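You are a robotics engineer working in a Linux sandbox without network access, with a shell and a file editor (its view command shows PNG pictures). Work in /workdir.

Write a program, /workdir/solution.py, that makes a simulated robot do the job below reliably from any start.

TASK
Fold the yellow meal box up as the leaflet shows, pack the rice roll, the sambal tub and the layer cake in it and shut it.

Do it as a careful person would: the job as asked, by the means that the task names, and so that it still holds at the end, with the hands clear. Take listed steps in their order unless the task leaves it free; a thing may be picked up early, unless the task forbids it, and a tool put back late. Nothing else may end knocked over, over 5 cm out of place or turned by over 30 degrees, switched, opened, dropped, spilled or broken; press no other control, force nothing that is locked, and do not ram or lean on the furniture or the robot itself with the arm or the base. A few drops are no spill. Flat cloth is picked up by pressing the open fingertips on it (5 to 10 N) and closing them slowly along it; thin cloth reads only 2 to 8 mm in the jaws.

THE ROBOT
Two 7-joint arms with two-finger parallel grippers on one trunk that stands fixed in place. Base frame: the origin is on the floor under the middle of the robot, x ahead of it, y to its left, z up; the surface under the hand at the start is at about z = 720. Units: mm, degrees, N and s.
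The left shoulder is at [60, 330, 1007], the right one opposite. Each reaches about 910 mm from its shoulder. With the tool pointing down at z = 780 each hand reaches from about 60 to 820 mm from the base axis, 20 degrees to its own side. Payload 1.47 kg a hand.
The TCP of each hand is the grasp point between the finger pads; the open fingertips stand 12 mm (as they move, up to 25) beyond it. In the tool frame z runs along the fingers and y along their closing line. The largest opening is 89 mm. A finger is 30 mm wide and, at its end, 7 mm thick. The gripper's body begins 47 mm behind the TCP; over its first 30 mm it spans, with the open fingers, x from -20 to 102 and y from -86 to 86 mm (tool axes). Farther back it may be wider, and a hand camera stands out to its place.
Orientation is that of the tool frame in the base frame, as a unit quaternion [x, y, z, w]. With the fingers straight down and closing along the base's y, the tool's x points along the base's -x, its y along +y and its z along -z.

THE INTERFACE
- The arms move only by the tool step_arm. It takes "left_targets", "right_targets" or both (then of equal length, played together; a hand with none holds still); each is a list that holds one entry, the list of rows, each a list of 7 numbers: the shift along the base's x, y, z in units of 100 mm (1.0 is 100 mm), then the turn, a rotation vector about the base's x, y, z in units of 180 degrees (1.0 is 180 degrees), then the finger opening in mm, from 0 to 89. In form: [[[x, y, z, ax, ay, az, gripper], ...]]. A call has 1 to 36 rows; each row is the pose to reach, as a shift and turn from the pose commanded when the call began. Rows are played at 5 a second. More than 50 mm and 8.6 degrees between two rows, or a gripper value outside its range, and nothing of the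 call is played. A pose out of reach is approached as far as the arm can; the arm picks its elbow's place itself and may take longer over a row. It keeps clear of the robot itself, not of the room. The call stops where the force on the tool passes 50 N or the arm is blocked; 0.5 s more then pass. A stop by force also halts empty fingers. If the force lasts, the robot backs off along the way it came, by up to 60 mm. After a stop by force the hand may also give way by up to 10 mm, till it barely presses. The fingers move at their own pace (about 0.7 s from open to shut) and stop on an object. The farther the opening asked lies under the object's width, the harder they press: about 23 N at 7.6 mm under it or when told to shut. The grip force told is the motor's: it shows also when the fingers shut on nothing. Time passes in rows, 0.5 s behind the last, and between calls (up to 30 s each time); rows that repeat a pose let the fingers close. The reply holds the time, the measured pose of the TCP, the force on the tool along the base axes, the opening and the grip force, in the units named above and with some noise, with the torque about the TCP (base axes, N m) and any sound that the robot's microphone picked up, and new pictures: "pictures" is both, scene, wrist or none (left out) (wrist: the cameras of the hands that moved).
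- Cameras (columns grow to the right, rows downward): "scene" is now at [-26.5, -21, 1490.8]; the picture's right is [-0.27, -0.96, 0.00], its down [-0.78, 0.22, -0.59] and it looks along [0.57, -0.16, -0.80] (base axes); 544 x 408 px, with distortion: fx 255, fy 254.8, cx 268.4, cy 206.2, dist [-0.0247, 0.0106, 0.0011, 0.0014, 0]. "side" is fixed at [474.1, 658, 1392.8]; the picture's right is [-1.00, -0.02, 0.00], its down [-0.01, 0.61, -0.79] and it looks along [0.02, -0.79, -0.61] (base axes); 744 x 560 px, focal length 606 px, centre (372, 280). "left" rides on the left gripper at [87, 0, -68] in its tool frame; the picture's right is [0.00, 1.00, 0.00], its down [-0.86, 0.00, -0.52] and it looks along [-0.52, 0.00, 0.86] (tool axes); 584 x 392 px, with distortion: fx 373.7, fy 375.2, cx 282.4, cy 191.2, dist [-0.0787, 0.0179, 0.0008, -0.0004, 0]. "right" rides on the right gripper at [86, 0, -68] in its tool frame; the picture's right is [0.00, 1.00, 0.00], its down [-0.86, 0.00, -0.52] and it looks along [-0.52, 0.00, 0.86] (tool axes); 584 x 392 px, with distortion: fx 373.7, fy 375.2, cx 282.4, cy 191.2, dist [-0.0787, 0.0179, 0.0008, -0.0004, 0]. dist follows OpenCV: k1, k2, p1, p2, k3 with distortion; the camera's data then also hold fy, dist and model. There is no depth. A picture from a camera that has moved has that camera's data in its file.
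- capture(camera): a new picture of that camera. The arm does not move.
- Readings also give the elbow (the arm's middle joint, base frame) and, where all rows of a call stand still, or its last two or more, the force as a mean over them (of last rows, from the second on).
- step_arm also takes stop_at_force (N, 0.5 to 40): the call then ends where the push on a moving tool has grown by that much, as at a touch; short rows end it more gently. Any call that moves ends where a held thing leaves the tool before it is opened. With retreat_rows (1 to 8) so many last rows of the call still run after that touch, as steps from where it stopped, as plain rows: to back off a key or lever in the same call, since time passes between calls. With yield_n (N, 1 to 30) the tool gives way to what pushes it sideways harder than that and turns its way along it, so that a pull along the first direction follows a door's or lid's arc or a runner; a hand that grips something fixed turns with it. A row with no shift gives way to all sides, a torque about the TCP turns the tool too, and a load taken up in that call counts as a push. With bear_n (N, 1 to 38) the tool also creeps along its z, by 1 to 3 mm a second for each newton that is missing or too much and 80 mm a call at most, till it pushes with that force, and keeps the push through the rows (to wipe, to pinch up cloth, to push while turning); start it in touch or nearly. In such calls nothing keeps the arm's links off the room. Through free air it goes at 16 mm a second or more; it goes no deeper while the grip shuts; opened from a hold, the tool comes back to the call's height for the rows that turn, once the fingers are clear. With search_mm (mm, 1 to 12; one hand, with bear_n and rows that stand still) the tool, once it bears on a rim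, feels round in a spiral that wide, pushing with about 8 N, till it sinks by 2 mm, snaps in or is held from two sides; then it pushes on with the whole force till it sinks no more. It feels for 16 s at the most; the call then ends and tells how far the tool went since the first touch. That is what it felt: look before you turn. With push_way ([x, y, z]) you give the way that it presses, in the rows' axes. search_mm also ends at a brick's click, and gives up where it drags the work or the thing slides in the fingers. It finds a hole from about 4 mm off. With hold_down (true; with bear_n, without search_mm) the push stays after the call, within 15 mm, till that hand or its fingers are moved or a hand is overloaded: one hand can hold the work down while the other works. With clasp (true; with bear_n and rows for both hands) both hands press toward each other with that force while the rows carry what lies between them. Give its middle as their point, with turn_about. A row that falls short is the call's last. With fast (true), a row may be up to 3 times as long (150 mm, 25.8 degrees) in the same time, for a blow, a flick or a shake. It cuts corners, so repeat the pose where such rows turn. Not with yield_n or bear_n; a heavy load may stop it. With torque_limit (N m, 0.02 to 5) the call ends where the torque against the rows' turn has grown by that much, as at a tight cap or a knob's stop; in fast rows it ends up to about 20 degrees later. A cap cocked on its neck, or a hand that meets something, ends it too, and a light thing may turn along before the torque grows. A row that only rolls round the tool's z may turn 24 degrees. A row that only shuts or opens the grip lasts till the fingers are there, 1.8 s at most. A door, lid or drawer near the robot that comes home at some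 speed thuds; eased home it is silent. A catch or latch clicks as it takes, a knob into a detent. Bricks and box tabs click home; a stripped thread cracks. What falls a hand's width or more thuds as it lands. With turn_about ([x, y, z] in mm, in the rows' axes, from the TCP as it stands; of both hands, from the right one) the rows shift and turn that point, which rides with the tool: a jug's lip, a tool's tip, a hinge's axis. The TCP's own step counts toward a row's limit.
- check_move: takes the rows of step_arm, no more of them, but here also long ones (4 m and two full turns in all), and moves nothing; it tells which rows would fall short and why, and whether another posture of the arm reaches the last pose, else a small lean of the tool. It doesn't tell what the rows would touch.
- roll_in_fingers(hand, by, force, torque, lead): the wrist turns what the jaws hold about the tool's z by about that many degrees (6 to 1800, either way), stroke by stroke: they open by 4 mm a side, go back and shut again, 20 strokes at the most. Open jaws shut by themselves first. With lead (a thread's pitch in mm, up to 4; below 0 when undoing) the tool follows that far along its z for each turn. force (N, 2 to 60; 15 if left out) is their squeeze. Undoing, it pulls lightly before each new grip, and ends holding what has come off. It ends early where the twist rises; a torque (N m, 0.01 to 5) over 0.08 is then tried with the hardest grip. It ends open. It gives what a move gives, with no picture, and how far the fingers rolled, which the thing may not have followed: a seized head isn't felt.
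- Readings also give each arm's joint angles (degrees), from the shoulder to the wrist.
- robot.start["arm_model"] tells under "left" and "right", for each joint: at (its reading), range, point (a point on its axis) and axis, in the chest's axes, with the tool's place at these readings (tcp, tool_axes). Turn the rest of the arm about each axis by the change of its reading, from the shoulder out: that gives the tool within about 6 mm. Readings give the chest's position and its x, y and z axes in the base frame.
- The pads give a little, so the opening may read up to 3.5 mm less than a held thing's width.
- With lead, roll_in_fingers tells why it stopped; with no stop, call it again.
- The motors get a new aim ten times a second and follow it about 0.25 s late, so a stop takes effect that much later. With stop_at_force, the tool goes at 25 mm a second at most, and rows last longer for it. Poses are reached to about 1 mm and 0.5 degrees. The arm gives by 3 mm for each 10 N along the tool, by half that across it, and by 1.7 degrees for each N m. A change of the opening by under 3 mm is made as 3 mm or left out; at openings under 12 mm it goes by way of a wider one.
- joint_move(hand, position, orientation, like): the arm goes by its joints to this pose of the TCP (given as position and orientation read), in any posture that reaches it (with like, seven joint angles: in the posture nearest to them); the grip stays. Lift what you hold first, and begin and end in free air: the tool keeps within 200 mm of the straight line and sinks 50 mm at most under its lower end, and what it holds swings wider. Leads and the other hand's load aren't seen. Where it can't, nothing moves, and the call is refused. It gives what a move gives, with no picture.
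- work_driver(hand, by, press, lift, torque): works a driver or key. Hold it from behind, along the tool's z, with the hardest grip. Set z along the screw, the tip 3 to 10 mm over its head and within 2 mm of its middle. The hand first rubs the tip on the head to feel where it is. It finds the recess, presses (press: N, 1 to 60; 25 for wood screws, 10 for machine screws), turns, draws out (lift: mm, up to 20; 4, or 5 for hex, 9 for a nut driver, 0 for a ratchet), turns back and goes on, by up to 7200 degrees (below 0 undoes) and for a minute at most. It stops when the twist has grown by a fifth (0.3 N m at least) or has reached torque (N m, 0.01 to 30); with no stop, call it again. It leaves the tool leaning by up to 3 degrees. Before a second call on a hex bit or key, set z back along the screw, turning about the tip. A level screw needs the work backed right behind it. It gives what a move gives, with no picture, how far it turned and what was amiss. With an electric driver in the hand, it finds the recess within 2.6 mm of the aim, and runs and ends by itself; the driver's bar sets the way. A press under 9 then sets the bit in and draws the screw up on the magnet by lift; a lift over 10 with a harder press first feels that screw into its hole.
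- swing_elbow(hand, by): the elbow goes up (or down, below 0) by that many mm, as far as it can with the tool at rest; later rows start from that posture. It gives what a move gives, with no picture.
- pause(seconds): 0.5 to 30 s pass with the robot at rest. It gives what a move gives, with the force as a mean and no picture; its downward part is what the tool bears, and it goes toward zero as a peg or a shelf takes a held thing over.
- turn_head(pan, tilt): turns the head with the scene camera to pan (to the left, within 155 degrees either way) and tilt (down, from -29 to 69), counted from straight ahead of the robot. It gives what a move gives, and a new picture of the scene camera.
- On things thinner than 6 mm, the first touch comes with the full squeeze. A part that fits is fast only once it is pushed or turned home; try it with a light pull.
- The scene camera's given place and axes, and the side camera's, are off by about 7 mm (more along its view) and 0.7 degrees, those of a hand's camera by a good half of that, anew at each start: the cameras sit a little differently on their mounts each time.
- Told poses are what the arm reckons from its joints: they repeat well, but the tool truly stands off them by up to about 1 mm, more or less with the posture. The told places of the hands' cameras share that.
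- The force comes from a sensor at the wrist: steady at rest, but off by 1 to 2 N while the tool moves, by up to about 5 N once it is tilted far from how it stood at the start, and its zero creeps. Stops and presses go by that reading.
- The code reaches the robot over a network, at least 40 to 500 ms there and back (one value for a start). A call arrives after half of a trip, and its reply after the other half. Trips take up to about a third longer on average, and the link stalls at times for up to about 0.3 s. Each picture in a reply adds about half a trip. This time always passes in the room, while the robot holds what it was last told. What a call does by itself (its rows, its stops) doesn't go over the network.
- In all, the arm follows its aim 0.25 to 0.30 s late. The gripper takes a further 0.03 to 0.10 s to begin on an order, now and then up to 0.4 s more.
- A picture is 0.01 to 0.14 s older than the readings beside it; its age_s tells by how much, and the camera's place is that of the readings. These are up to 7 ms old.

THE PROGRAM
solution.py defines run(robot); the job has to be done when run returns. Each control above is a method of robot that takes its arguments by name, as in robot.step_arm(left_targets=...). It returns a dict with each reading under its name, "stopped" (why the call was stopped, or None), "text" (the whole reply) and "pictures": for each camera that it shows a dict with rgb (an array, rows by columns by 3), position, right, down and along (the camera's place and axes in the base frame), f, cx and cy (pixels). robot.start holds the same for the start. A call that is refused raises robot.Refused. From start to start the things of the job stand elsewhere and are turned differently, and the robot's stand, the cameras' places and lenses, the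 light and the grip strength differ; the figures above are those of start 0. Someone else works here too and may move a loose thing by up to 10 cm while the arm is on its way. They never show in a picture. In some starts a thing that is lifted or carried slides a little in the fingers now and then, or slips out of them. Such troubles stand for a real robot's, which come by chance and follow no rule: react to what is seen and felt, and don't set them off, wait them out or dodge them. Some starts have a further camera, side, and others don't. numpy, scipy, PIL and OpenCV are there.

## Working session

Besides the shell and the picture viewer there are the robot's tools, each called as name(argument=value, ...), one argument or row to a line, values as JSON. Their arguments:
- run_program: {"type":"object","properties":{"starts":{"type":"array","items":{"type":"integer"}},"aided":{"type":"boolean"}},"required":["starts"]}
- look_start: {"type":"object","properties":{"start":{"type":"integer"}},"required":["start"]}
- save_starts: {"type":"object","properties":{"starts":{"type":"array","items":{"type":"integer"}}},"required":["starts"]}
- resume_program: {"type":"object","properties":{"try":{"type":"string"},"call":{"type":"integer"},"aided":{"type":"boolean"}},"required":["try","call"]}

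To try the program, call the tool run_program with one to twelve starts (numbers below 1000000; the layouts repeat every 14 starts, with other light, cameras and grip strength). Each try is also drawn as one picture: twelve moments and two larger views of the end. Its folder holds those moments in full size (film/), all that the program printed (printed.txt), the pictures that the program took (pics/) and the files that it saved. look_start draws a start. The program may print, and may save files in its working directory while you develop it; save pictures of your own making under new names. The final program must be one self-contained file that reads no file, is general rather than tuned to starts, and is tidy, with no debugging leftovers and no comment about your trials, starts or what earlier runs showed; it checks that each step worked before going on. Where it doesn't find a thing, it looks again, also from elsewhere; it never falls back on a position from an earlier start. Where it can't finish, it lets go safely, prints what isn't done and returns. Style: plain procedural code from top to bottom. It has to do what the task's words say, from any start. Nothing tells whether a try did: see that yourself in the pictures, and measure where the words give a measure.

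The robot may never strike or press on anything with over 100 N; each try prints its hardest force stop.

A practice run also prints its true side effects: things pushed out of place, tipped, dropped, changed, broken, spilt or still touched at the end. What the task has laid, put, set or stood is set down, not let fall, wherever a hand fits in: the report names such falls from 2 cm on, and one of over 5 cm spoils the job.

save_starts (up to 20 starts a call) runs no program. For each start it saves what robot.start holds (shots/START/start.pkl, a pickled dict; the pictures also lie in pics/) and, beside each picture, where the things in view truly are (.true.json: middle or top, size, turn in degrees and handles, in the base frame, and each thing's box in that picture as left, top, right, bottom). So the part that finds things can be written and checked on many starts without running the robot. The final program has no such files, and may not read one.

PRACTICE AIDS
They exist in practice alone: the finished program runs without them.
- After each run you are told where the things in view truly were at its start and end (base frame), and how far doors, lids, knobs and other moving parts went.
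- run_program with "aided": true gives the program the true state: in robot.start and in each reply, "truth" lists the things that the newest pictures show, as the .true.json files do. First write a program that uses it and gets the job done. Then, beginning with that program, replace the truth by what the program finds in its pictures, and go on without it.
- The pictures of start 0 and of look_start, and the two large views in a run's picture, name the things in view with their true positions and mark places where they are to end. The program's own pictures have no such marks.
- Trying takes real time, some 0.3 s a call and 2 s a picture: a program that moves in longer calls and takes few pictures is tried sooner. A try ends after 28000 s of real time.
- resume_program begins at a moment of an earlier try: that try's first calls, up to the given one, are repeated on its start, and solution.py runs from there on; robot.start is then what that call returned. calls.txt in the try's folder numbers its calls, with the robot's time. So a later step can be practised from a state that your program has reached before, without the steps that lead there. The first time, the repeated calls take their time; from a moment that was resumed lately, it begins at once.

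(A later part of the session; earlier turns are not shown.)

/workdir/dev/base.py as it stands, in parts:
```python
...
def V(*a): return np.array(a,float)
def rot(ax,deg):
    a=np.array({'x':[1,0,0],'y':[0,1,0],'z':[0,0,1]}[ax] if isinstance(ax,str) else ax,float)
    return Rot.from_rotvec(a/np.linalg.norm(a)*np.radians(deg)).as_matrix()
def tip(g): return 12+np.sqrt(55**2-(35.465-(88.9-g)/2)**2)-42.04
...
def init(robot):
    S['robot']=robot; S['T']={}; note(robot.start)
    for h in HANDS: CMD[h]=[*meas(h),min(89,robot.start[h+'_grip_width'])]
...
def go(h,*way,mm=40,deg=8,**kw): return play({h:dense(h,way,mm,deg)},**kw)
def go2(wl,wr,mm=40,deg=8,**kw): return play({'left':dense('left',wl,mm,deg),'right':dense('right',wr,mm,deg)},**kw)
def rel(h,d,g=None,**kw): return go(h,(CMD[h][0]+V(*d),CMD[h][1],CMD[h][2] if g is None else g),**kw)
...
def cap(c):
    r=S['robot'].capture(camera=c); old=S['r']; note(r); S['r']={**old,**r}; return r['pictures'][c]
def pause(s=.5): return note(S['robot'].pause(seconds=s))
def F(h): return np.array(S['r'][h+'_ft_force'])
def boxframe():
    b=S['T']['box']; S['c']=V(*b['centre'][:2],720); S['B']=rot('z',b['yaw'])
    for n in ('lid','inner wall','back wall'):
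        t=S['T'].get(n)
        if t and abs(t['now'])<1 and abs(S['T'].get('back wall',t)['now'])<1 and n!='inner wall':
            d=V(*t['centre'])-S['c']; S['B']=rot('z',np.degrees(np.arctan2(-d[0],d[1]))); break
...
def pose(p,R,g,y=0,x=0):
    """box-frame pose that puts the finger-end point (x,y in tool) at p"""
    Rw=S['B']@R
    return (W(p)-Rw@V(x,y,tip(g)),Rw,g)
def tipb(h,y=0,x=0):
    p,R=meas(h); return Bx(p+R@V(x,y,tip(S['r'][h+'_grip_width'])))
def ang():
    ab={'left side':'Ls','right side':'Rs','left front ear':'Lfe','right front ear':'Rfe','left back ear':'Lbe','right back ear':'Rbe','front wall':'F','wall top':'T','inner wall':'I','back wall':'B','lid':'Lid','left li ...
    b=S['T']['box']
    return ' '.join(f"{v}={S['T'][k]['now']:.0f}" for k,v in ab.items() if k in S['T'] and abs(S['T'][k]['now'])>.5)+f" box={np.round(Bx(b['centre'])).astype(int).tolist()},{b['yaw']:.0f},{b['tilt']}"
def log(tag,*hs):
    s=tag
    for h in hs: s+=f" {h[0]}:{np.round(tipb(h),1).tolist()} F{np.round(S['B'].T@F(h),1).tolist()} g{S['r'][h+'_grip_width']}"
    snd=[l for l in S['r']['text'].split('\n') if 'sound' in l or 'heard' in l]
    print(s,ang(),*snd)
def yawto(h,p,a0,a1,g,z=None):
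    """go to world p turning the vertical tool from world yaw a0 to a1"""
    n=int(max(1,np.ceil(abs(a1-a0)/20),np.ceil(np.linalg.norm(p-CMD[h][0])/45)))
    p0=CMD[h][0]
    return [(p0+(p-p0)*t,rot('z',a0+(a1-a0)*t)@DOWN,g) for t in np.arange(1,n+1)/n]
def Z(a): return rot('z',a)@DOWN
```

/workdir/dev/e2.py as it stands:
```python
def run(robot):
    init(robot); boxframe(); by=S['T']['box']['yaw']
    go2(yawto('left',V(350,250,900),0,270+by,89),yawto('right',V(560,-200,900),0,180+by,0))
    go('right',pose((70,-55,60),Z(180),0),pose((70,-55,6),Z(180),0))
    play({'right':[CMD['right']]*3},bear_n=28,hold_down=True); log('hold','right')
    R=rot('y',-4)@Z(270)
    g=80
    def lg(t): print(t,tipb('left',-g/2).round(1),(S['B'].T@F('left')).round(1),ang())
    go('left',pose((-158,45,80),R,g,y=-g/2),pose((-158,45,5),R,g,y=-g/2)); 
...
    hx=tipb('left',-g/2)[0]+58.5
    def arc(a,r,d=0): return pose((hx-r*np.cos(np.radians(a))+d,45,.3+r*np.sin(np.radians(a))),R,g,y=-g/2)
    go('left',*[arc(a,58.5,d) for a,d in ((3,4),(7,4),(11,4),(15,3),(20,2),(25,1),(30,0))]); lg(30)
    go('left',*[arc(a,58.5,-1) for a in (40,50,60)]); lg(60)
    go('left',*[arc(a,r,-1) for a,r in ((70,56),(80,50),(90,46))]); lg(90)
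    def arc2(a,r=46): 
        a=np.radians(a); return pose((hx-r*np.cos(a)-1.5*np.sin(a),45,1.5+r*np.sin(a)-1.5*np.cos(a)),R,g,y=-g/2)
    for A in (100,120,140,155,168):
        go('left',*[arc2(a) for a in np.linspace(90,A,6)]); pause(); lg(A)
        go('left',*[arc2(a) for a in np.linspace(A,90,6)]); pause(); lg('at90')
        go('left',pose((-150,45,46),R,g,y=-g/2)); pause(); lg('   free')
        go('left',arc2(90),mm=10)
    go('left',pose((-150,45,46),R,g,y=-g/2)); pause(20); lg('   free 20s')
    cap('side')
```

run_program(
  starts=[3],
  aided=true,
)

```text
start 3: the program ran to its end; ended at 107 s after 48 calls; force stops 0; side effects: meal box is still touched; picture: runs/010_start3/film.png
truly, at the start (base frame, mm): yellow meal box middle [544.0, -16.0, 721.0], turned 5.0 degrees; rice roll middle [539.0, -304.0, 738.0], turned 25.0 degrees; yellow meal box inside top [544.0, -14.0, 723.0], turned 5.0 degrees; sambal tub middle [571.0, -372.0, 738.0], turned 25.0 degrees; layer cake middle [603.0, -440.0, 738.0], turned 25.0 degrees; yellow meal box left side middle [424.0, -26.0, 721.0], turned to -0.0 degrees (shut 90.0, open 0.0); yellow meal box back wall middle [535.0, 89.0, 721.0], turned to -0.0 degrees (shut 90.0, open 0.0); yellow meal box front wall middle [553.0, -122.0, 721.0], turned to -0.0 degrees (shut 90.0, open 0.0); yellow meal box left back ear middle [416.0, 76.0, 721.0], turned to 0.0 degrees (shut 90.0, open 0.0); yellow meal box left front ear middle [433.0, -129.0, 721.0], turned to -0.0 degrees (shut 90.0, open 0.0); yellow meal box wall top middle [556.0, -154.0, 721.0], turned to -0.0 degrees (shut 90.0, open 0.0); yellow meal box right side middle [665.0, -6.0, 721.0], turned to -0.0 degrees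 (shut 90.0, open 0.0); yellow meal box inner wall middle [559.0, -186.0, 721.0], turned to -0.0 degrees (shut 90.0, open 0.0); yellow meal box right back ear middle [656.0, 96.0, 721.0], turned to 0.0 degrees (shut 90.0, open 0.0); yellow meal box right front ear middle [673.0, -108.0, 721.0], turned to -0.0 degrees (shut 90.0, open 0.0); yellow meal box lid middle [527.0, 189.0, 721.0], turned to 0.0 degrees (shut 90.0, open 0.0)
truly, at the end (base frame, mm): yellow meal box middle [549.0, -14.0, 721.0], turned 5.0 degrees; rice roll middle [539.0, -304.0, 738.0], turned 25.0 degrees; yellow meal box inside top [548.0, -12.0, 723.0], turned 5.0 degrees; sambal tub middle [571.0, -372.0, 738.0], turned 25.0 degrees; layer cake middle [603.0, -440.0, 738.0], turned 25.0 degrees; yellow meal box right front ear middle [678.0, -105.0, 722.0], turned to 0.0 degrees (shut 90.0, open 0.0); yellow meal box left side middle [428.0, -24.0, 721.0], turned to -0.0 degrees (shut 90.0, open 0.0); yellow meal box right side middle [669.0, -3.0, 722.0], turned to 0.0 degrees (shut 90.0, open 0.0); yellow meal box left back ear middle [420.0, 78.0, 722.0], turned to 0.0 degrees (shut 90.0, open 0.0); yellow meal box front wall middle [558.0, -119.0, 722.0], turned to 0.0 degrees (shut 90.0, open 0.0); yellow meal box wall top middle [561.0, -151.0, 722.0], turned to -0.0 degrees (shut 90.0, open 0.0); yellow meal box inner wall middle [564.0, -183.0, 722.0], turned to -0.0 degrees (shut 90.0, open 0.0); yellow meal box back wall middle [539.0, 92.0, 721.0], turned to 0.0 degrees (shut 90.0, open 0.0); yellow meal box left front ear middle [438.0, -127.0, 722.0], turned to 0.0 degrees (shut 90.0, open 0.0); yellow meal box right back ear middle [660.0, 99.0, 722.0], turned to 0.0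 degrees (shut 90.0, open 0.0); yellow meal box left lid wing middle [421.0, 185.0, 722.0], turned to 0.0 degrees (shut 90.0, open 0.0)
truly, parts that move: yellow meal box left side turns from 90 (shut) to 0 (open) degrees: -0 at the start, -0 to -0 on the way, -0 at the end; yellow meal box back wall turns from 90 (shut) to 0 (open) degrees: -0 at the start, -0 to -0 on the way, 0 at the end; yellow meal box front wall turns from 90 (shut) to 0 (open) degrees: -0 at the start, -0 to -0 on the way, 0 at the end; yellow meal box left back ear turns from 90 (shut) to 0 (open) degrees: 0 at the start, 0 to 0 on the way, 0 at the end; yellow meal box left front ear turns from 90 (shut) to 0 (open) degrees: -0 at the start, -0 to -0 on the way, 0 at the end; yellow meal box wall top turns from 90 (shut) to 0 (open) degrees: -0 at the start, -0 to -0 on the way, -0 at the end; yellow meal box right side turns from 90 (shut) to 0 (open) degrees: -0 at the start, -0 to -0 on the way, 0 at the end; yellow meal box inner wall turns from 90 (shut) to 0 (open) degrees: -0 at the start, -0 to -0 on the way, -0 at the end
hold r:[72.7, -53.3, 4.0] F[-7.8, -4.1, 23.9] g0.0  box=[2, 1, 1],5,0
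edge [-139.6   44.     3.1] [-2.  -0.   3.9]  box=[3, 1, 1],5,0
30 [-131.9   45.    29.5] [ 0.4 -0.3  0.2]  box=[3, 1, 1],5,0
60 [-111.7   45.1   51.7] [ 0.3 -0.  -0.1]  box=[3, 1, 1],5,0
90 [-82.5  44.9  46.3] [0.2 0.3 0.2]  box=[3, 1, 1],5,0
100 [-74.8  44.7  47.5] [-0.  -0.1  0.2]  box=[3, 1, 1],5,0
at90 [-82.5  44.3  47.5] [0.1 0.4 0.1]  box=[3, 1, 1],5,0
   free [-150.    45.    45.8] [ 0.3 -0.   0.4]  box=[3, 1, 1],5,0
120 [-59.8  45.1  42. ] [ 0.2 -0.2  0.1]  box=[3, 2, 1],5,0
at90 [-82.8  44.8  47.8] [ 0.1 -0.4  0.1]  box=[3, 2, 1],5,0
   free [-150.4   45.3   45.7] [ 0.6 -0.3  0.2]  box=[4, 2, 1],5,0
140 [-47.2  44.7  32.6] [ 0.6  0.2 -0.1]  box=[4, 2, 1],5,0
at90 [-82.5  45.1  47.6] [ 0.3 -0.2  0.2]  box=[4, 2, 1],5,0
   free [-150.2   45.4   46. ] [ 0.3 -0.2  0. ]  box=[4, 2, 1],5,0
155 [-40.6  44.9  22.6] [ 0.3 -0.2  0. ]  box=[4, 2, 1],5,0
at90 [-82.7  45.2  47.9] [ 0.3  0.2 -0.2]  box=[4, 2, 1],5,0
   free [-149.9   45.3   46.1] [ 0.3 -0.1  0.1]  box=[4, 2, 1],5,0
168 [-36.6  45.2  12.7] [0.4 0.3 0. ]  box=[4, 2, 1],5,0
at90 [-82.6  45.4  47.7] [0.3 0.3 0.2]  box=[4, 2, 1],5,0
   free [-150.4   45.3   46.1] [ 0.5 -0.2  0.3]  box=[4, 2, 1],5,0
   free 20s [-150.2   44.8   46. ] [0.7 0.3 0. ]  box=[5, 2, 1],5,0
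```

```bash
cd /workdir && python3 - <<'E'
s=open('dev/e2.py').read()
s=s.replace("""    go('left',pose((-153,45,0.3),R,g,y=-g/2)); 
    go('left',pose((-139,45,0.3),R,g,y=-g/2),mm=3); lg('edge')
""","""    go('left',pose((-156,45,-1.5),R,g,y=-g/2)); pause(); lg('table')
    go('left',pose((-146,45,-1.5),R,g,y=-g/2),mm=3); lg('edge')
    go('left',pose((-139,45,-1.5),R,g,y=-g/2),mm=3); lg('edge')
""").replace("""; lg(30)
""","""; lg(30)
    assert S['T']['left side']['now']>10
""").replace("""pause(); lg('at90')""","""pause()""")
open('dev/e2.py','w').write(s)
E
cat dev/base.py dev/e2.py > solution.py
```

```text
(no output)
```

run_program(
  starts=[3],
  aided=true,
)

```text
start 3: the program crashed; ended at 26 s after 10 calls; force stops 0; side effects: meal box is still touched; picture: runs/011_start3/film.png
truly, at the start (base frame, mm): yellow meal box middle [544.0, -16.0, 721.0], turned 5.0 degrees; rice roll middle [539.0, -304.0, 738.0], turned 25.0 degrees; yellow meal box inside top [544.0, -14.0, 723.0], turned 5.0 degrees; sambal tub middle [571.0, -372.0, 738.0], turned 25.0 degrees; layer cake middle [603.0, -440.0, 738.0], turned 25.0 degrees; yellow meal box left side middle [424.0, -26.0, 721.0], turned to -0.0 degrees (shut 90.0, open 0.0); yellow meal box back wall middle [535.0, 89.0, 721.0], turned to -0.0 degrees (shut 90.0, open 0.0); yellow meal box front wall middle [553.0, -122.0, 721.0], turned to -0.0 degrees (shut 90.0, open 0.0); yellow meal box left back ear middle [416.0, 76.0, 721.0], turned to 0.0 degrees (shut 90.0, open 0.0); yellow meal box left front ear middle [433.0, -129.0, 721.0], turned to -0.0 degrees (shut 90.0, open 0.0); yellow meal box wall top middle [556.0, -154.0, 721.0], turned to -0.0 degrees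 (shut 90.0, open 0.0); yellow meal box right side middle [665.0, -6.0, 721.0], turned to -0.0 degrees (shut 90.0, open 0.0); yellow meal box inner wall middle [559.0, -186.0, 721.0], turned to -0.0 degrees (shut 90.0, open 0.0); yellow meal box right back ear middle [656.0, 96.0, 721.0], turned to 0.0 degrees (shut 90.0, open 0.0); yellow meal box right front ear middle [673.0, -108.0, 721.0], turned to -0.0 degrees (shut 90.0, open 0.0); yellow meal box lid middle [527.0, 189.0, 721.0], turned to 0.0 degrees (shut 90.0, open 0.0)
truly, at the end (base frame, mm): yellow meal box middle [550.0, -13.0, 721.0], turned 4.0 degrees; rice roll middle [539.0, -304.0, 738.0], turned 25.0 degrees; yellow meal box inside top [550.0, -12.0, 723.0], turned 4.0 degrees; sambal tub middle [571.0, -372.0, 738.0], turned 25.0 degrees; layer cake middle [603.0, -440.0, 738.0], turned 25.0 degrees; yellow meal box left side middle [430.0, -22.0, 721.0], turned to -0.0 degrees (shut 90.0, open 0.0); yellow meal box right front ear middle [678.0, -107.0, 722.0], turned to 0.0 degrees (shut 90.0, open 0.0); yellow meal box left back ear middle [422.0, 80.0, 722.0], turned to 0.0 degrees (shut 90.0, open 0.0); yellow meal box right side middle [670.0, -4.0, 722.0], turned to 0.0 degrees (shut 90.0, open 0.0); yellow meal box front wall middle [558.0, -119.0, 722.0], turned to 0.0 degrees (shut 90.0, open 0.0); yellow meal box wall top middle [560.0, -151.0, 722.0], turned to -0.0 degrees (shut 90.0, open 0.0); yellow meal box back wall middle [542.0, 92.0, 722.0], turned to 0.0 degrees (shut 90.0, open 0.0); yellow meal box inner wall middle [563.0, -183.0, 722.0], turned to -0.0 degrees (shut 90.0, open 0.0); yellow meal box left front ear middle [438.0, -125.0, 722.0], turned to 0.0 degrees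 (shut 90.0, open 0.0); yellow meal box right back ear middle [663.0, 98.0, 722.0], turned to 0.0 degrees (shut 90.0, open 0.0); yellow meal box left lid wing middle [426.0, 188.0, 722.0], turned to 0.0 degrees (shut 90.0, open 0.0)
truly, parts that move: yellow meal box left side turns from 90 (shut) to 0 (open) degrees: -0 at the start, -0 to -0 on the way, -0 at the end; yellow meal box back wall turns from 90 (shut) to 0 (open) degrees: -0 at the start, -0 to -0 on the way, 0 at the end; yellow meal box front wall turns from 90 (shut) to 0 (open) degrees: -0 at the start, -0 to -0 on the way, 0 at the end; yellow meal box left back ear turns from 90 (shut) to 0 (open) degrees: 0 at the start, 0 to 0 on the way, 0 at the end; yellow meal box left front ear turns from 90 (shut) to 0 (open) degrees: -0 at the start, -0 to -0 on the way, 0 at the end; yellow meal box wall top turns from 90 (shut) to 0 (open) degrees: -0 at the start, -0 to -0 on the way, -0 at the end; yellow meal box right side turns from 90 (shut) to 0 (open) degrees: -0 at the start, -0 to -0 on the way, 0 at the end; yellow meal box inner wall turns from 90 (shut) to 0 (open) degrees: -0 at the start, -0 to -0 on the way, -0 at the end
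hold r:[72.7, -53.3, 4.0] F[-7.8, -4.1, 23.9] g0.0  box=[2, 1, 1],5,0
table [-155.8   45.7    0.4] [-0.3  0.7  2.6]  box=[2, 1, 1],5,0
edge [-146.3   45.     0.5] [-2.4  0.2  2.6]  box=[3, 1, 1],5,0
edge [-143.    45.9    0.5] [-6.8  1.2  4. ]  box=[5, 2, 1],5,0
30 [-135.1   45.2   29.1] [ 0.4 -0.   0.2]  box=[6, 2, 1],4,0
Traceback (most recent call last):
  File "solution.py", line 99, in run
    assert S['T']['left side']['now']>10
           ^^^^^^^^^^^^^^^^^^^^^^^^^^^^^
AssertionError
```

```bash
cd /workdir && cat > dev/e3.py <<'E'
def run(robot):
    init(robot); boxframe()
    P=V(430,60,900)
    go2(yawto('left',P+V(0,100,0),0,180,30),yawto('right',V(480,-250,900),0,90,89))
    # right camera looks along +y at the left fingertips
    R=rot('x',59)@Z(90)
    print(R@V(-.52,0,.86))
    t=P+V(0,0,-tip(30))
    go('left',(P,Z(180),30))
    R=rot('x',59+20)@Z(90)
    c=t-(R@V(-.52,0,.86))*150-R@V(-.86,0,-.52)*-35
    go('right',(c-R@V(87,0,-68)+V(0,-50,0),R,89))
    go('right',(c-R@V(87,0,-68),R,89))
    for yaw in (90,135,180):
        go('left',(P,Z(yaw),30)); pause(); cap('right')
    rel('right',(0,-150,50))
    # probe on table
    Q=V(740,180,720); S['c']=Q; S['B']=np.eye(3)
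    go('left',pose((0,0,120),Z(180),0))
    for ax,a in (('x',0),('x',3),('x',6),('x',12),('x',25),('x',45),('x',-12),('x',-25),('y',-5),('y',-12),('y',-25),('y',-45)):
        R=rot(ax,a)@Z(180)
        go('left',pose((0,0,20),R,0)); 
        h=7*np.sin(np.radians(abs(a))) if ax=='x' else 15*np.sin(np.radians(abs(a)))
        go('left',pose((0,0,h+2),R,0)); 
        go('left',pose((0,0,h-5),R,0),stop_at_force=2)
        print(ax,a,'box would be',round(h,2),'got',tipb('left')[2].round(2),F('left'))
        go('left',pose((0,0,20),R,0)); 
E
cat dev/base.py dev/e3.py > solution.py
```

```text
(no output)
```

run_program(
  starts=[0],
  aided=true,
)

```text
start 0: the program crashed; ended at 47 s after 35 calls; force stops 0; side effects: none; picture: runs/012_start0/film.png
truly, at the start (base frame, mm): yellow meal box middle [520.0, -91.0, 721.0], turned -9.0 degrees; rice roll middle [460.0, -404.0, 738.0], turned 74.0 degrees; yellow meal box inside top [520.0, -89.0, 723.0], turned -9.0 degrees; sambal tub middle [532.0, -424.0, 738.0], turned 74.0 degrees; layer cake middle [605.0, -445.0, 738.0], turned 74.0 degrees; yellow meal box left back ear middle [417.0, 29.0, 721.0], turned to 0.0 degrees (shut 90.0, open 0.0); yellow meal box left side middle [401.0, -73.0, 721.0], turned to -0.0 degrees (shut 90.0, open 0.0); yellow meal box back wall middle [536.0, 14.0, 721.0], turned to -0.0 degrees (shut 90.0, open 0.0); serving tray middle [532.0, -424.0, 725.0], turned 74.0 degrees; yellow meal box left lid wing middle [444.0, 133.0, 721.0], turned to 0.0 degrees (shut 90.0, open 0.0); yellow meal box inner wall middle [494.0, -259.0, 721.0], turned to 0.0 degrees (shut 90.0, open 0.0); yellow meal box lid middle [552.0, 113.0, 721.0], turned to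 0.0 degrees (shut 90.0, open 0.0); yellow meal box left front ear middle [385.0, -174.0, 721.0], turned to -0.0 degrees (shut 90.0, open 0.0); yellow meal box front wall middle [504.0, -195.0, 721.0], turned to -0.0 degrees (shut 90.0, open 0.0); yellow meal box right back ear middle [655.0, -8.0, 721.0], turned to 0.0 degrees (shut 90.0, open 0.0); yellow meal box wall top middle [499.0, -227.0, 721.0], turned to -0.0 degrees (shut 90.0, open 0.0)
truly, at the end (base frame, mm): yellow meal box middle [520.0, -91.0, 721.0], turned -9.0 degrees; rice roll middle [460.0, -404.0, 738.0], turned 74.0 degrees; yellow meal box inside top [520.0, -89.0, 723.0], turned -9.0 degrees; sambal tub middle [532.0, -424.0, 738.0], turned 74.0 degrees; layer cake middle [605.0, -445.0, 738.0], turned 74.0 degrees; yellow meal box right lid wing middle [660.0, 100.0, 721.0], turned to 0.0 degrees (shut 90.0, open 0.0); yellow meal box lid flap middle [566.0, 208.0, 721.0], turned to 0.0 degrees (shut 90.0, open 0.0); yellow meal box lid middle [552.0, 113.0, 721.0], turned to 0.0 degrees (shut 90.0, open 0.0); yellow meal box right back ear middle [655.0, -8.0, 721.0], turned to 0.0 degrees (shut 90.0, open 0.0); yellow meal box back wall middle [536.0, 14.0, 721.0], turned to -0.0 degrees (shut 90.0, open 0.0); yellow meal box left front ear middle [385.0, -174.0, 721.0], turned to -0.0 degrees (shut 90.0, open 0.0); yellow meal box front wall middle [504.0, -195.0, 721.0], turned to -0.0 degrees (shut 90.0, open 0.0); yellow meal box left side middle [401.0, -73.0, 721.0], turned to -0.0 degrees (shut 90.0, open 0.0); yellow meal box wall top middle [499.0, -227.0, 721.0], turned to -0.0 degrees (shut 90.0, open 0.0); yellow meal box inner wall middle [494.0, -259.0, 721.0], turned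 to 0.0 degrees (shut 90.0, open 0.0); yellow meal box left lid wing middle [444.0, 133.0, 721.0], turned to 0.0 degrees (shut 90.0, open 0.0)
truly, parts that move: yellow meal box left back ear turns from 90 (shut) to 0 (open) degrees: 0 at the start, 0 to 0 on the way, 0 at the end; yellow meal box left side turns from 90 (shut) to 0 (open) degrees: -0 at the start, -0 to -0 on the way, -0 at the end; yellow meal box back wall turns from 90 (shut) to 0 (open) degrees: -0 at the start, -0 to -0 on the way, -0 at the end; yellow meal box left lid wing turns from 90 (shut) to 0 (open) degrees: 0 at the start, 0 to 0 on the way, 0 at the end; yellow meal box inner wall turns from 90 (shut) to 0 (open) degrees: 0 at the start, 0 to 0 on the way, 0 at the end; yellow meal box lid turns from 90 (shut) to 0 (open) degrees: 0 at the start, 0 to 0 on the way, 0 at the end; yellow meal box left front ear turns from 90 (shut) to 0 (open) degrees: -0 at the start, -0 to -0 on the way, -0 at the end; yellow meal box front wall turns from 90 (shut) to 0 (open) degrees: -0 at the start, -0 to -0 on the way, -0 at the end
[1.15463195e-16 1.00498368e+00 2.79425194e-03]
x 0 box would be 0.0 got -0.72 [-0.2  0.1  0.8]
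x 3 box would be 0.37 got -0.29 [0.  0.1 0.6]
x 6 box would be 0.73 got -0.18 [-0.3  0.   0.6]
x 12 box would be 1.46 got 0.3 [0.2 0.  0.6]
x 25 box would be 2.96 got 1.12 [-0.1 -0.2  0.1]
Traceback (most recent call last):
  File "solution.py", line 110, in run
    go('left',pose((0,0,20),R,0));
    ~~^^^^^^^^^^^^^^^^^^^^^^^^^^^
  File "solution.py", line 47, in go
    def go(h,*way,mm=40,deg=8,**kw): return play({h:dense(h,way,mm,deg)},**kw)
                                            ~~~~^^^^^^^^^^^^^^^^^^^^^^^^^^^^^^
  File "solution.py", line 43, in play
    if short or (r['stopped'] and 'stop_at_force' not in kw): raise RuntimeError(('!!',r['stopped'],[l for l in r['text'].split('\n') if 'reach' in l]))
                                                              ^^^^^^^^^^^^^^^^^^^^^^^^^^^^^^^^^^^^^^^^^^^^^^^^^^^^^^^^^^^^^^^^^^^^^^^^^^^^^^^^^^^^^^^^^^
RuntimeError: ('!!', None, ['left hand out of reach, approached as far as the arm can: row 1 (row 1: the arm is stretched; short by 18.0 mm and 2.0 degrees)'])
```

```bash
cd /workdir && python3 - <<'E'
import cv2,glob,numpy as np
fs=[f for f in sorted(glob.glob('runs/012_start0/pics/*right.png'))][1:]
ims=[]
for f in fs:
    im=cv2.imread(f)[50:200,200:370].astype(float)
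    im=np.clip((im/255)**0.5*400,0,255).astype(np.uint8)
    ims.append(cv2.resize(im,None,fx=3.2,fy=3.2,interpolation=cv2.INTER_CUBIC))
cv2.imwrite('pics/m.png',np.hstack(ims))
E
```

```text
(no output)
```

View /workdir/pics/m.png

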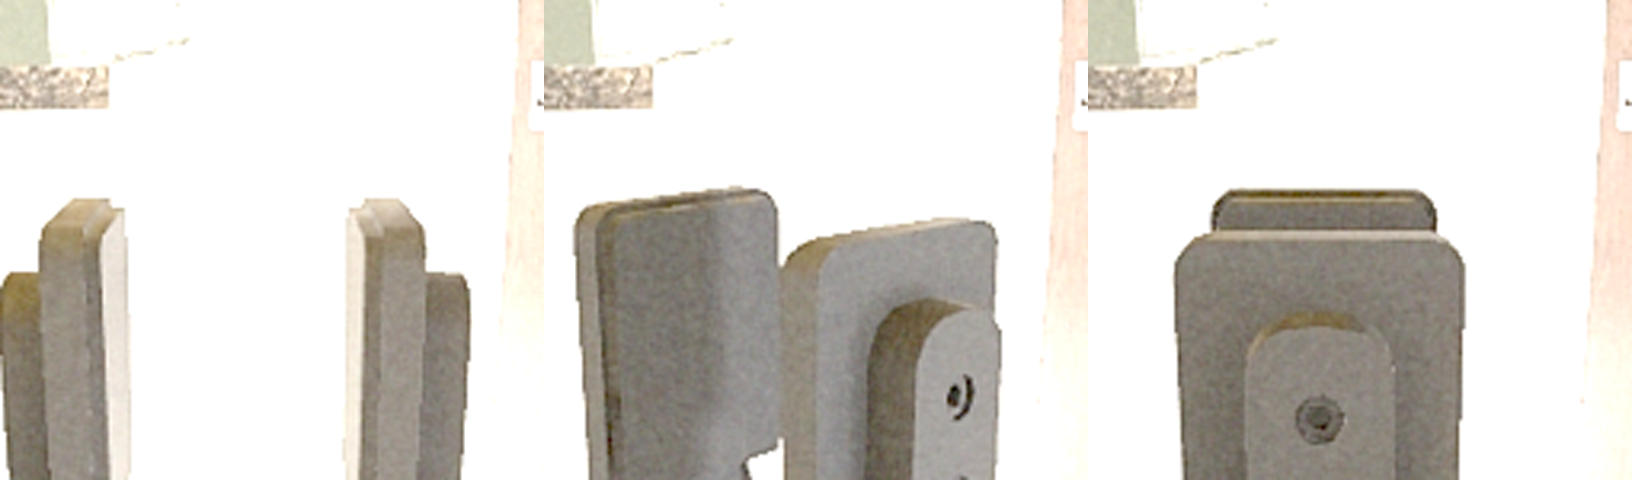

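```bash
cd /workdir && cat > dev/e4.py <<'E'
def run(robot):
    init(robot); boxframe(); by=S['T']['box']['yaw']
    go2(yawto('left',V(350,250,900),0,90+by,89),yawto('right',V(560,-200,900),0,180+by,0))
    go('right',pose((70,-55,60),Z(180),0),pose((70,-55,4),Z(180),0))
    go('right',pose((64,-58,-14),Z(180),0),mm=3); log('hold','right')
    def test(name,R,g,y,x=0):
        boxframe()
        go('left',pose((-158,45,40),R,g,y=y,x=x),deg=8); go('left',pose((-156,45,-1.5),R,g,y=y,x=x),mm=10); pause()
        t=tipb('left',y,x)[2]; out=f'{name} table {t:.1f}: '
        for h in (2.2,1.5,0.8,-1):
            boxframe()
            go('left',pose((-156,45,6),R,g,y=y,x=x),pose((-154,45,t+h),R,g,y=y,x=x),pose((-154,45,t+h),R,g,y=y,x=x)); 
            go('left',pose((-145,45,t+h),R,g,y=y,x=x),mm=2)
            p=tipb('left',y,x); f=S['B'].T@F('left')
            out+=f' | h{h} x{p[0]:.1f} z{p[2]-t:.1f} F{f[0]:.1f},{f[2]:.1f}'
            go('left',pose((-156,45,max(t+h,p[2])),R,g,y=y,x=x),mm=4)
        print(out,ang())
        go('left',pose((-158,45,40),R,g,y=y,x=x))
    test('y90 t4',rot('y',-4)@Z(90),80,40)
    test('y90 t2.5',rot('y',-2.5)@Z(90),88,44)
    test('y90 t10',rot('y',-10)@Z(90),80,40)
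    test('y90 outer',Z(90),0,-6)
    test('narrow',Z(180),0,0,15)
    test('narrow t-3',rot('y',3)@Z(180),0,0,15)
    test('y240 t4',rot('z',-30)@rot('y',-4)@Z(270),80,-40,13)
    test('y270 t4',rot('y',-4)@Z(270),80,-40)
    test('y270 t2.5',rot('y',-2.5)@Z(270),88,-44)
    test('y270 t10',rot('y',-10)@Z(270),80,-40)
E
cat dev/base.py dev/e4.py > solution.py
```

```text
(no output)
```

run_program(
  starts=[3],
  aided=true,
)

```text
start 3: the program ran to its end; ended at 261 s after 163 calls; force stops 0; side effects: meal box is still touched; picture: runs/013_start3/film.png
truly, at the start (base frame, mm): yellow meal box middle [544.0, -16.0, 721.0], turned 5.0 degrees; rice roll middle [539.0, -304.0, 738.0], turned 25.0 degrees; yellow meal box inside top [544.0, -14.0, 723.0], turned 5.0 degrees; sambal tub middle [571.0, -372.0, 738.0], turned 25.0 degrees; layer cake middle [603.0, -440.0, 738.0], turned 25.0 degrees; yellow meal box left side middle [424.0, -26.0, 721.0], turned to -0.0 degrees (shut 90.0, open 0.0); yellow meal box back wall middle [535.0, 89.0, 721.0], turned to -0.0 degrees (shut 90.0, open 0.0); yellow meal box front wall middle [553.0, -122.0, 721.0], turned to -0.0 degrees (shut 90.0, open 0.0); yellow meal box left back ear middle [416.0, 76.0, 721.0], turned to 0.0 degrees (shut 90.0, open 0.0); yellow meal box left front ear middle [433.0, -129.0, 721.0], turned to -0.0 degrees (shut 90.0, open 0.0); yellow meal box wall top middle [556.0, -154.0, 721.0], turned to -0.0 degrees (shut 90.0, open 0.0); yellow meal box right side middle [665.0, -6.0, 721.0], turned to -0.0 degrees (shut 90.0, open 0.0); yellow meal box inner wall middle [559.0, -186.0, 721.0], turned to -0.0 degrees (shut 90.0, open 0.0); yellow meal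 box right back ear middle [656.0, 96.0, 721.0], turned to 0.0 degrees (shut 90.0, open 0.0); yellow meal box right front ear middle [673.0, -108.0, 721.0], turned to -0.0 degrees (shut 90.0, open 0.0); yellow meal box lid middle [527.0, 189.0, 721.0], turned to 0.0 degrees (shut 90.0, open 0.0)
truly, at the end (base frame, mm): yellow meal box middle [545.0, -16.0, 721.0], turned 4.0 degrees; rice roll middle [539.0, -304.0, 738.0], turned 25.0 degrees; yellow meal box inside top [545.0, -14.0, 723.0], turned 4.0 degrees; sambal tub middle [571.0, -372.0, 738.0], turned 25.0 degrees; layer cake middle [603.0, -440.0, 738.0], turned 25.0 degrees; yellow meal box left side middle [425.0, -25.0, 721.0], turned to -0.0 degrees (shut 90.0, open 0.0); yellow meal box right front ear middle [673.0, -109.0, 721.0], turned to 0.0 degrees (shut 90.0, open 0.0); yellow meal box right side middle [666.0, -6.0, 721.0], turned to 0.0 degrees (shut 90.0, open 0.0); yellow meal box left back ear middle [417.0, 78.0, 722.0], turned to 0.0 degrees (shut 90.0, open 0.0); yellow meal box front wall middle [553.0, -121.0, 721.0], turned to 0.0 degrees (shut 90.0, open 0.0); yellow meal box wall top middle [556.0, -153.0, 722.0], turned to -0.0 degrees (shut 90.0, open 0.0); yellow meal box inner wall middle [558.0, -185.0, 722.0], turned to -0.0 degrees (shut 90.0, open 0.0); yellow meal box back wall middle [537.0, 90.0, 722.0], turned to 0.0 degrees (shut 90.0, open 0.0); yellow meal box left front ear middle [433.0, -127.0, 722.0], turned to 0.0 degrees (shut 90.0, open 0.0); yellow meal box right back ear middle [658.0, 96.0, 722.0], turned to 0.0 degrees (shut 90.0, open 0.0); yellow meal box left lid wing middle [421.0, 185.0, 722.0], turned to -0.0 degrees (shut 90.0, open 0.0)
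truly, parts that move: yellow meal box left side turns from 90 (shut) to 0 (open) degrees: -0 at the start, -0 to 0.9 on the way, -0 at the end; yellow meal box back wall turns from 90 (shut) to 0 (open) degrees: -0 at the start, -0 to -0 on the way, 0 at the end; yellow meal box front wall turns from 90 (shut) to 0 (open) degrees: -0 at the start, -0 to -0 on the way, 0 at the end; yellow meal box left back ear turns from 90 (shut) to 0 (open) degrees: 0 at the start, 0 to 0 on the way, 0 at the end; yellow meal box left front ear turns from 90 (shut) to 0 (open) degrees: -0 at the start, -0 to -0 on the way, 0 at the end; yellow meal box wall top turns from 90 (shut) to 0 (open) degrees: -0 at the start, -0 to -0 on the way, -0 at the end; yellow meal box right side turns from 90 (shut) to 0 (open) degrees: -0 at the start, -0 to -0 on the way, 0 at the end; yellow meal box inner wall turns from 90 (shut) to 0 (open) degrees: -0 at the start, -0 to -0 on the way, -0 at the end
hold r:[70.1, -54.5, 4.1] F[-0.7, -0.3, 24.7] g0.0  box=[0, 0, 1],5,0
y90 t4 table 0.3:  | h2.2 x-145.7 z3.0 F-0.1,1.1 | h1.5 x-145.7 z3.0 F-0.1,1.9 | h0.8 x-145.8 z2.8 F-1.1,3.1 | h-1 x-148.3 z0.0 F-4.8,2.7  box=[0, 0, 1],5,0
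y90 t2.5 table 0.2:  | h2.2 x-145.3 z2.4 F0.3,2.8 | h1.5 x-145.2 z2.9 F-0.9,2.7 | h0.8 x-144.2 z3.0 F-1.2,2.9 | h-1 x-148.6 z-0.0 F-4.9,4.7  box=[0, 0, 1],5,0
y90 t10 table 1.0:  | h2.2 x-145.1 z2.7 F-0.2,0.7 | h1.5 x-145.1 z2.2 F-0.8,1.5 | h0.8 x-145.2 z2.4 F-0.7,2.7 | h-1 x-147.8 z0.2 F-4.5,2.3  box=[1, 0, 1],5,0
y90 outer table 0.1:  | h2.2 x-144.7 z2.8 F-0.8,2.2 | h1.5 x-145.0 z3.0 F-1.9,3.7 | h0.8 x-144.8 z2.7 F-1.6,4.1 | h-1 x-149.8 z0.1 F-7.9,5.8  box=[0, 0, 1],5,0
narrow table 0.1:  | h2.2 x-149.5 z1.2 F-6.0,1.5 | h1.5 x-149.4 z0.4 F-6.4,1.6 | h0.8 x-149.3 z0.1 F-6.7,2.9 | h-1 x-149.0 z-0.3 F-8.6,6.0 Ls=1 box=[0, 0, 1],5,0
narrow t-3 table -0.1:  | h2.2 x-149.1 z1.1 F-6.7,1.8 | h1.5 x-149.2 z0.9 F-5.6,2.7 | h0.8 x-149.2 z0.4 F-7.2,3.5 | h-1 x-149.3 z-0.0 F-6.6,6.5  box=[0, 0, 1],4,0
y240 t4 table 0.7:  | h2.2 x-144.0 z2.8 F0.6,0.3 | h1.5 x-144.9 z2.5 F-0.8,1.7 | h0.8 x-145.2 z2.8 F-1.3,2.5 | h-1 x-148.6 z-0.3 F-5.1,2.5  box=[0, 0, 1],4,0
y270 t4 table 0.2:  | h2.2 x-144.7 z2.9 F-0.3,1.3 | h1.5 x-144.5 z2.9 F-0.9,1.9 | h0.8 x-147.8 z0.3 F-4.0,1.4 | h-1 x-147.7 z-0.1 F-4.1,4.0  box=[0, 0, 1],4,0
y270 t2.5 table 0.3:  | h2.2 x-144.5 z2.9 F-0.1,1.2 | h1.5 x-145.1 z3.0 F-0.9,2.8 | h0.8 x-147.9 z0.1 F-4.5,1.0 | h-1 x-148.1 z-0.2 F-4.7,3.2  box=[0, 0, 1],4,0
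y270 t10 table 0.8:  | h2.2 x-144.7 z2.6 F-0.3,1.3 | h1.5 x-145.3 z2.4 F-0.4,2.5 | h0.8 x-145.3 z2.6 F-0.8,2.8 | h-1 x-147.4 z0.4 F-3.3,3.8  box=[0, 0, 1],4,0
```

```bash
cd /workdir
cat > dev/e2.py <<'E'
def run(robot):
    init(robot); boxframe(); by=S['T']['box']['yaw']
    go2(yawto('left',V(350,250,900),0,by,0),yawto('right',V(560,-200,900),0,180+by,0))
    go('right',pose((70,-55,60),Z(180),0),pose((70,-55,4),Z(180),0))
    go('right',pose((64,-58,-14),Z(180),0),mm=3); log('hold','right')
    R=Z(0)
    def lg(t): print(t,tipb('left',0,-15).round(1),(S['B'].T@F('left')).round(1),ang())
    def P(x,z): return pose((x,45,z),R,0,x=-15)
    go('left',P(-158,80),P(-158,5)); 
    go('left',P(-156,0),P(-156,0),P(-150,0),P(-147,0),P(-145,0),mm=3); lg('edge')
    hx=-91.5
    def arc(a,r,d=0): return P(hx-r*np.cos(np.radians(a))+d,r*np.sin(np.radians(a)))
    go('left',*[arc(a,58.5,d) for a,d in ((3,5),(7,5),(11,4),(15,3),(20,2),(25,1),(30,0))]); lg(30)
    assert S['T']['left side']['now']>10
    go('left',*[arc(a,58.5,-1) for a in (40,50,60)]); lg(60)
    go('left',*[arc(a,r,-1) for a,r in ((70,56),(80,50),(90,46))]); lg(90)
    def arc2(a,r=46): 
        a=np.radians(a); return P(hx-r*np.cos(a)-1.5*np.sin(a),1.5+r*np.sin(a)-1.5*np.cos(a))
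    for A in (90,105,120,135,150,165):
        go('left',*[arc2(a) for a in np.linspace(90,A,6)]); pause(); lg(A)
        go('left',*[arc2(a) for a in np.linspace(A,90,6)],P(-150,46)); pause(); lg('   free')
        go('left',P(-140,30),P(-110,35),arc2(90),mm=10)
    go('left',P(-150,46)); pause(20); lg('   free 20s')
    cap('side')
E
cat dev/base.py dev/e2.py > solution.py
```

```text
(no output)
```

run_program(
  starts=[3],
  aided=true,
)

```text
start 3: the program crashed; ended at 20 s after 6 calls; force stops 0; side effects: meal box is still touched; picture: runs/014_start3/film.png
truly, at the start (base frame, mm): yellow meal box middle [544.0, -16.0, 721.0], turned 5.0 degrees; rice roll middle [539.0, -304.0, 738.0], turned 25.0 degrees; yellow meal box inside top [544.0, -14.0, 723.0], turned 5.0 degrees; sambal tub middle [571.0, -372.0, 738.0], turned 25.0 degrees; layer cake middle [603.0, -440.0, 738.0], turned 25.0 degrees; yellow meal box left side middle [424.0, -26.0, 721.0], turned to -0.0 degrees (shut 90.0, open 0.0); yellow meal box back wall middle [535.0, 89.0, 721.0], turned to -0.0 degrees (shut 90.0, open 0.0); yellow meal box front wall middle [553.0, -122.0, 721.0], turned to -0.0 degrees (shut 90.0, open 0.0); yellow meal box left back ear middle [416.0, 76.0, 721.0], turned to 0.0 degrees (shut 90.0, open 0.0); yellow meal box left front ear middle [433.0, -129.0, 721.0], turned to -0.0 degrees (shut 90.0, open 0.0); yellow meal box wall top middle [556.0, -154.0, 721.0], turned to -0.0 degrees (shut 90.0, open 0.0); yellow meal box right side middle [665.0, -6.0, 721.0], turned to -0.0 degrees (shut 90.0, open 0.0); yellow meal box inner wall middle [559.0, -186.0, 721.0], turned to -0.0 degrees (shut 90.0, open 0.0); yellow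 meal box right back ear middle [656.0, 96.0, 721.0], turned to 0.0 degrees (shut 90.0, open 0.0); yellow meal box right front ear middle [673.0, -108.0, 721.0], turned to -0.0 degrees (shut 90.0, open 0.0); yellow meal box lid middle [527.0, 189.0, 721.0], turned to 0.0 degrees (shut 90.0, open 0.0)
truly, at the end (base frame, mm): yellow meal box middle [545.0, -16.0, 721.0], turned 4.0 degrees; rice roll middle [539.0, -304.0, 738.0], turned 25.0 degrees; yellow meal box inside top [545.0, -14.0, 723.0], turned 4.0 degrees; sambal tub middle [571.0, -372.0, 738.0], turned 25.0 degrees; layer cake middle [603.0, -440.0, 738.0], turned 25.0 degrees; yellow meal box right front ear middle [673.0, -108.0, 722.0], turned to 0.0 degrees (shut 90.0, open 0.0); yellow meal box left side middle [425.0, -25.0, 722.0], turned to 0.2 degrees (shut 90.0, open 0.0); yellow meal box right side middle [666.0, -6.0, 722.0], turned to 0.0 degrees (shut 90.0, open 0.0); yellow meal box left back ear middle [417.0, 77.0, 722.0], turned to 0.0 degrees (shut 90.0, open 0.0); yellow meal box front wall middle [554.0, -121.0, 722.0], turned to 0.0 degrees (shut 90.0, open 0.0); yellow meal box wall top middle [556.0, -153.0, 722.0], turned to -0.0 degrees (shut 90.0, open 0.0); yellow meal box inner wall middle [559.0, -185.0, 722.0], turned to -0.0 degrees (shut 90.0, open 0.0); yellow meal box left front ear middle [433.0, -127.0, 722.0], turned to 0.0 degrees (shut 90.0, open 0.0); yellow meal box right back ear middle [657.0, 96.0, 722.0], turned to 0.0 degrees (shut 90.0, open 0.0); yellow meal box back wall middle [537.0, 90.0, 721.0], turned to 0.0 degrees (shut 90.0, open 0.0); yellow meal box left lid wing middle [420.0, 185.0, 722.0], turned to 0.0 degrees (shut 90.0, open 0.0)
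truly, parts that move: yellow meal box left side turns from 90 (shut) to 0 (open) degrees: -0 at the start, -0 to 0.2 on the way, 0.2 at the end; yellow meal box back wall turns from 90 (shut) to 0 (open) degrees: -0 at the start, -0 to -0 on the way, 0 at the end; yellow meal box front wall turns from 90 (shut) to 0 (open) degrees: -0 at the start, -0 to -0 on the way, 0 at the end; yellow meal box left back ear turns from 90 (shut) to 0 (open) degrees: 0 at the start, 0 to 0 on the way, 0 at the end; yellow meal box left front ear turns from 90 (shut) to 0 (open) degrees: -0 at the start, -0 to -0 on the way, 0 at the end; yellow meal box wall top turns from 90 (shut) to 0 (open) degrees: -0 at the start, -0 to -0 on the way, -0 at the end; yellow meal box right side turns from 90 (shut) to 0 (open) degrees: -0 at the start, -0 to -0 on the way, 0 at the end; yellow meal box inner wall turns from 90 (shut) to 0 (open) degrees: -0 at the start, -0 to -0 on the way, -0 at the end
hold r:[70.3, -54.5, 4.2] F[-1.1, -0.3, 24.6] g0.0  box=[1, 0, 1],5,0
edge [-1.491e+02  4.520e+01 -1.000e-01] [-7.  -0.1  3.8]  box=[1, 0, 1],5,0
30 [-141.8   45.5   29.3] [0.5 0.1 0. ]  box=[1, 0, 1],4,0
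Traceback (most recent call last):
  File "solution.py", line 97, in run
    assert S['T']['left side']['now']>10
           ^^^^^^^^^^^^^^^^^^^^^^^^^^^^^
AssertionError
```

```bash
cd /workdir && cat > dev/e2.py <<'E'
def run(robot):
    init(robot); boxframe(); by=S['T']['box']['yaw']
    go2(yawto('left',V(350,250,900),0,by,0),yawto('right',V(560,-200,900),0,180+by,0))
    go('right',pose((70,-55,60),Z(180),0),pose((70,-55,4),Z(180),0))
    go('right',pose((64,-58,-14),Z(180),0),mm=3); log('hold','right')
    for name,R,g,x,y in (('narrow',Z(0),0,-15,0),('narrow ramp3',rot('y',-3)@Z(0),0,-15,0),('narrow diag',Z(30),0,-15,4)):
        print(name)
        def lg(t): print(t,tipb('left',y,x).round(1).tolist(),(S['B'].T@F('left')).round(1),S['T']['left side']['now'])
        def P(X,z): return pose((X,45,z),R,g,x=x,y=y)
        go('left',P(-158,40),P(-158,5)); 
        go('left',P(-156,0),P(-156,0),P(-150,0),P(-147,0),P(-145,0),mm=3); lg('edge')
        for z in (1,2,3,4,5,6,8):
            go('left',P(-145,z)); lg(z)
        go('left',P(-158,8)); lg('off')
E
cat dev/base.py dev/e2.py > solution.py
```

```text
(no output)
```

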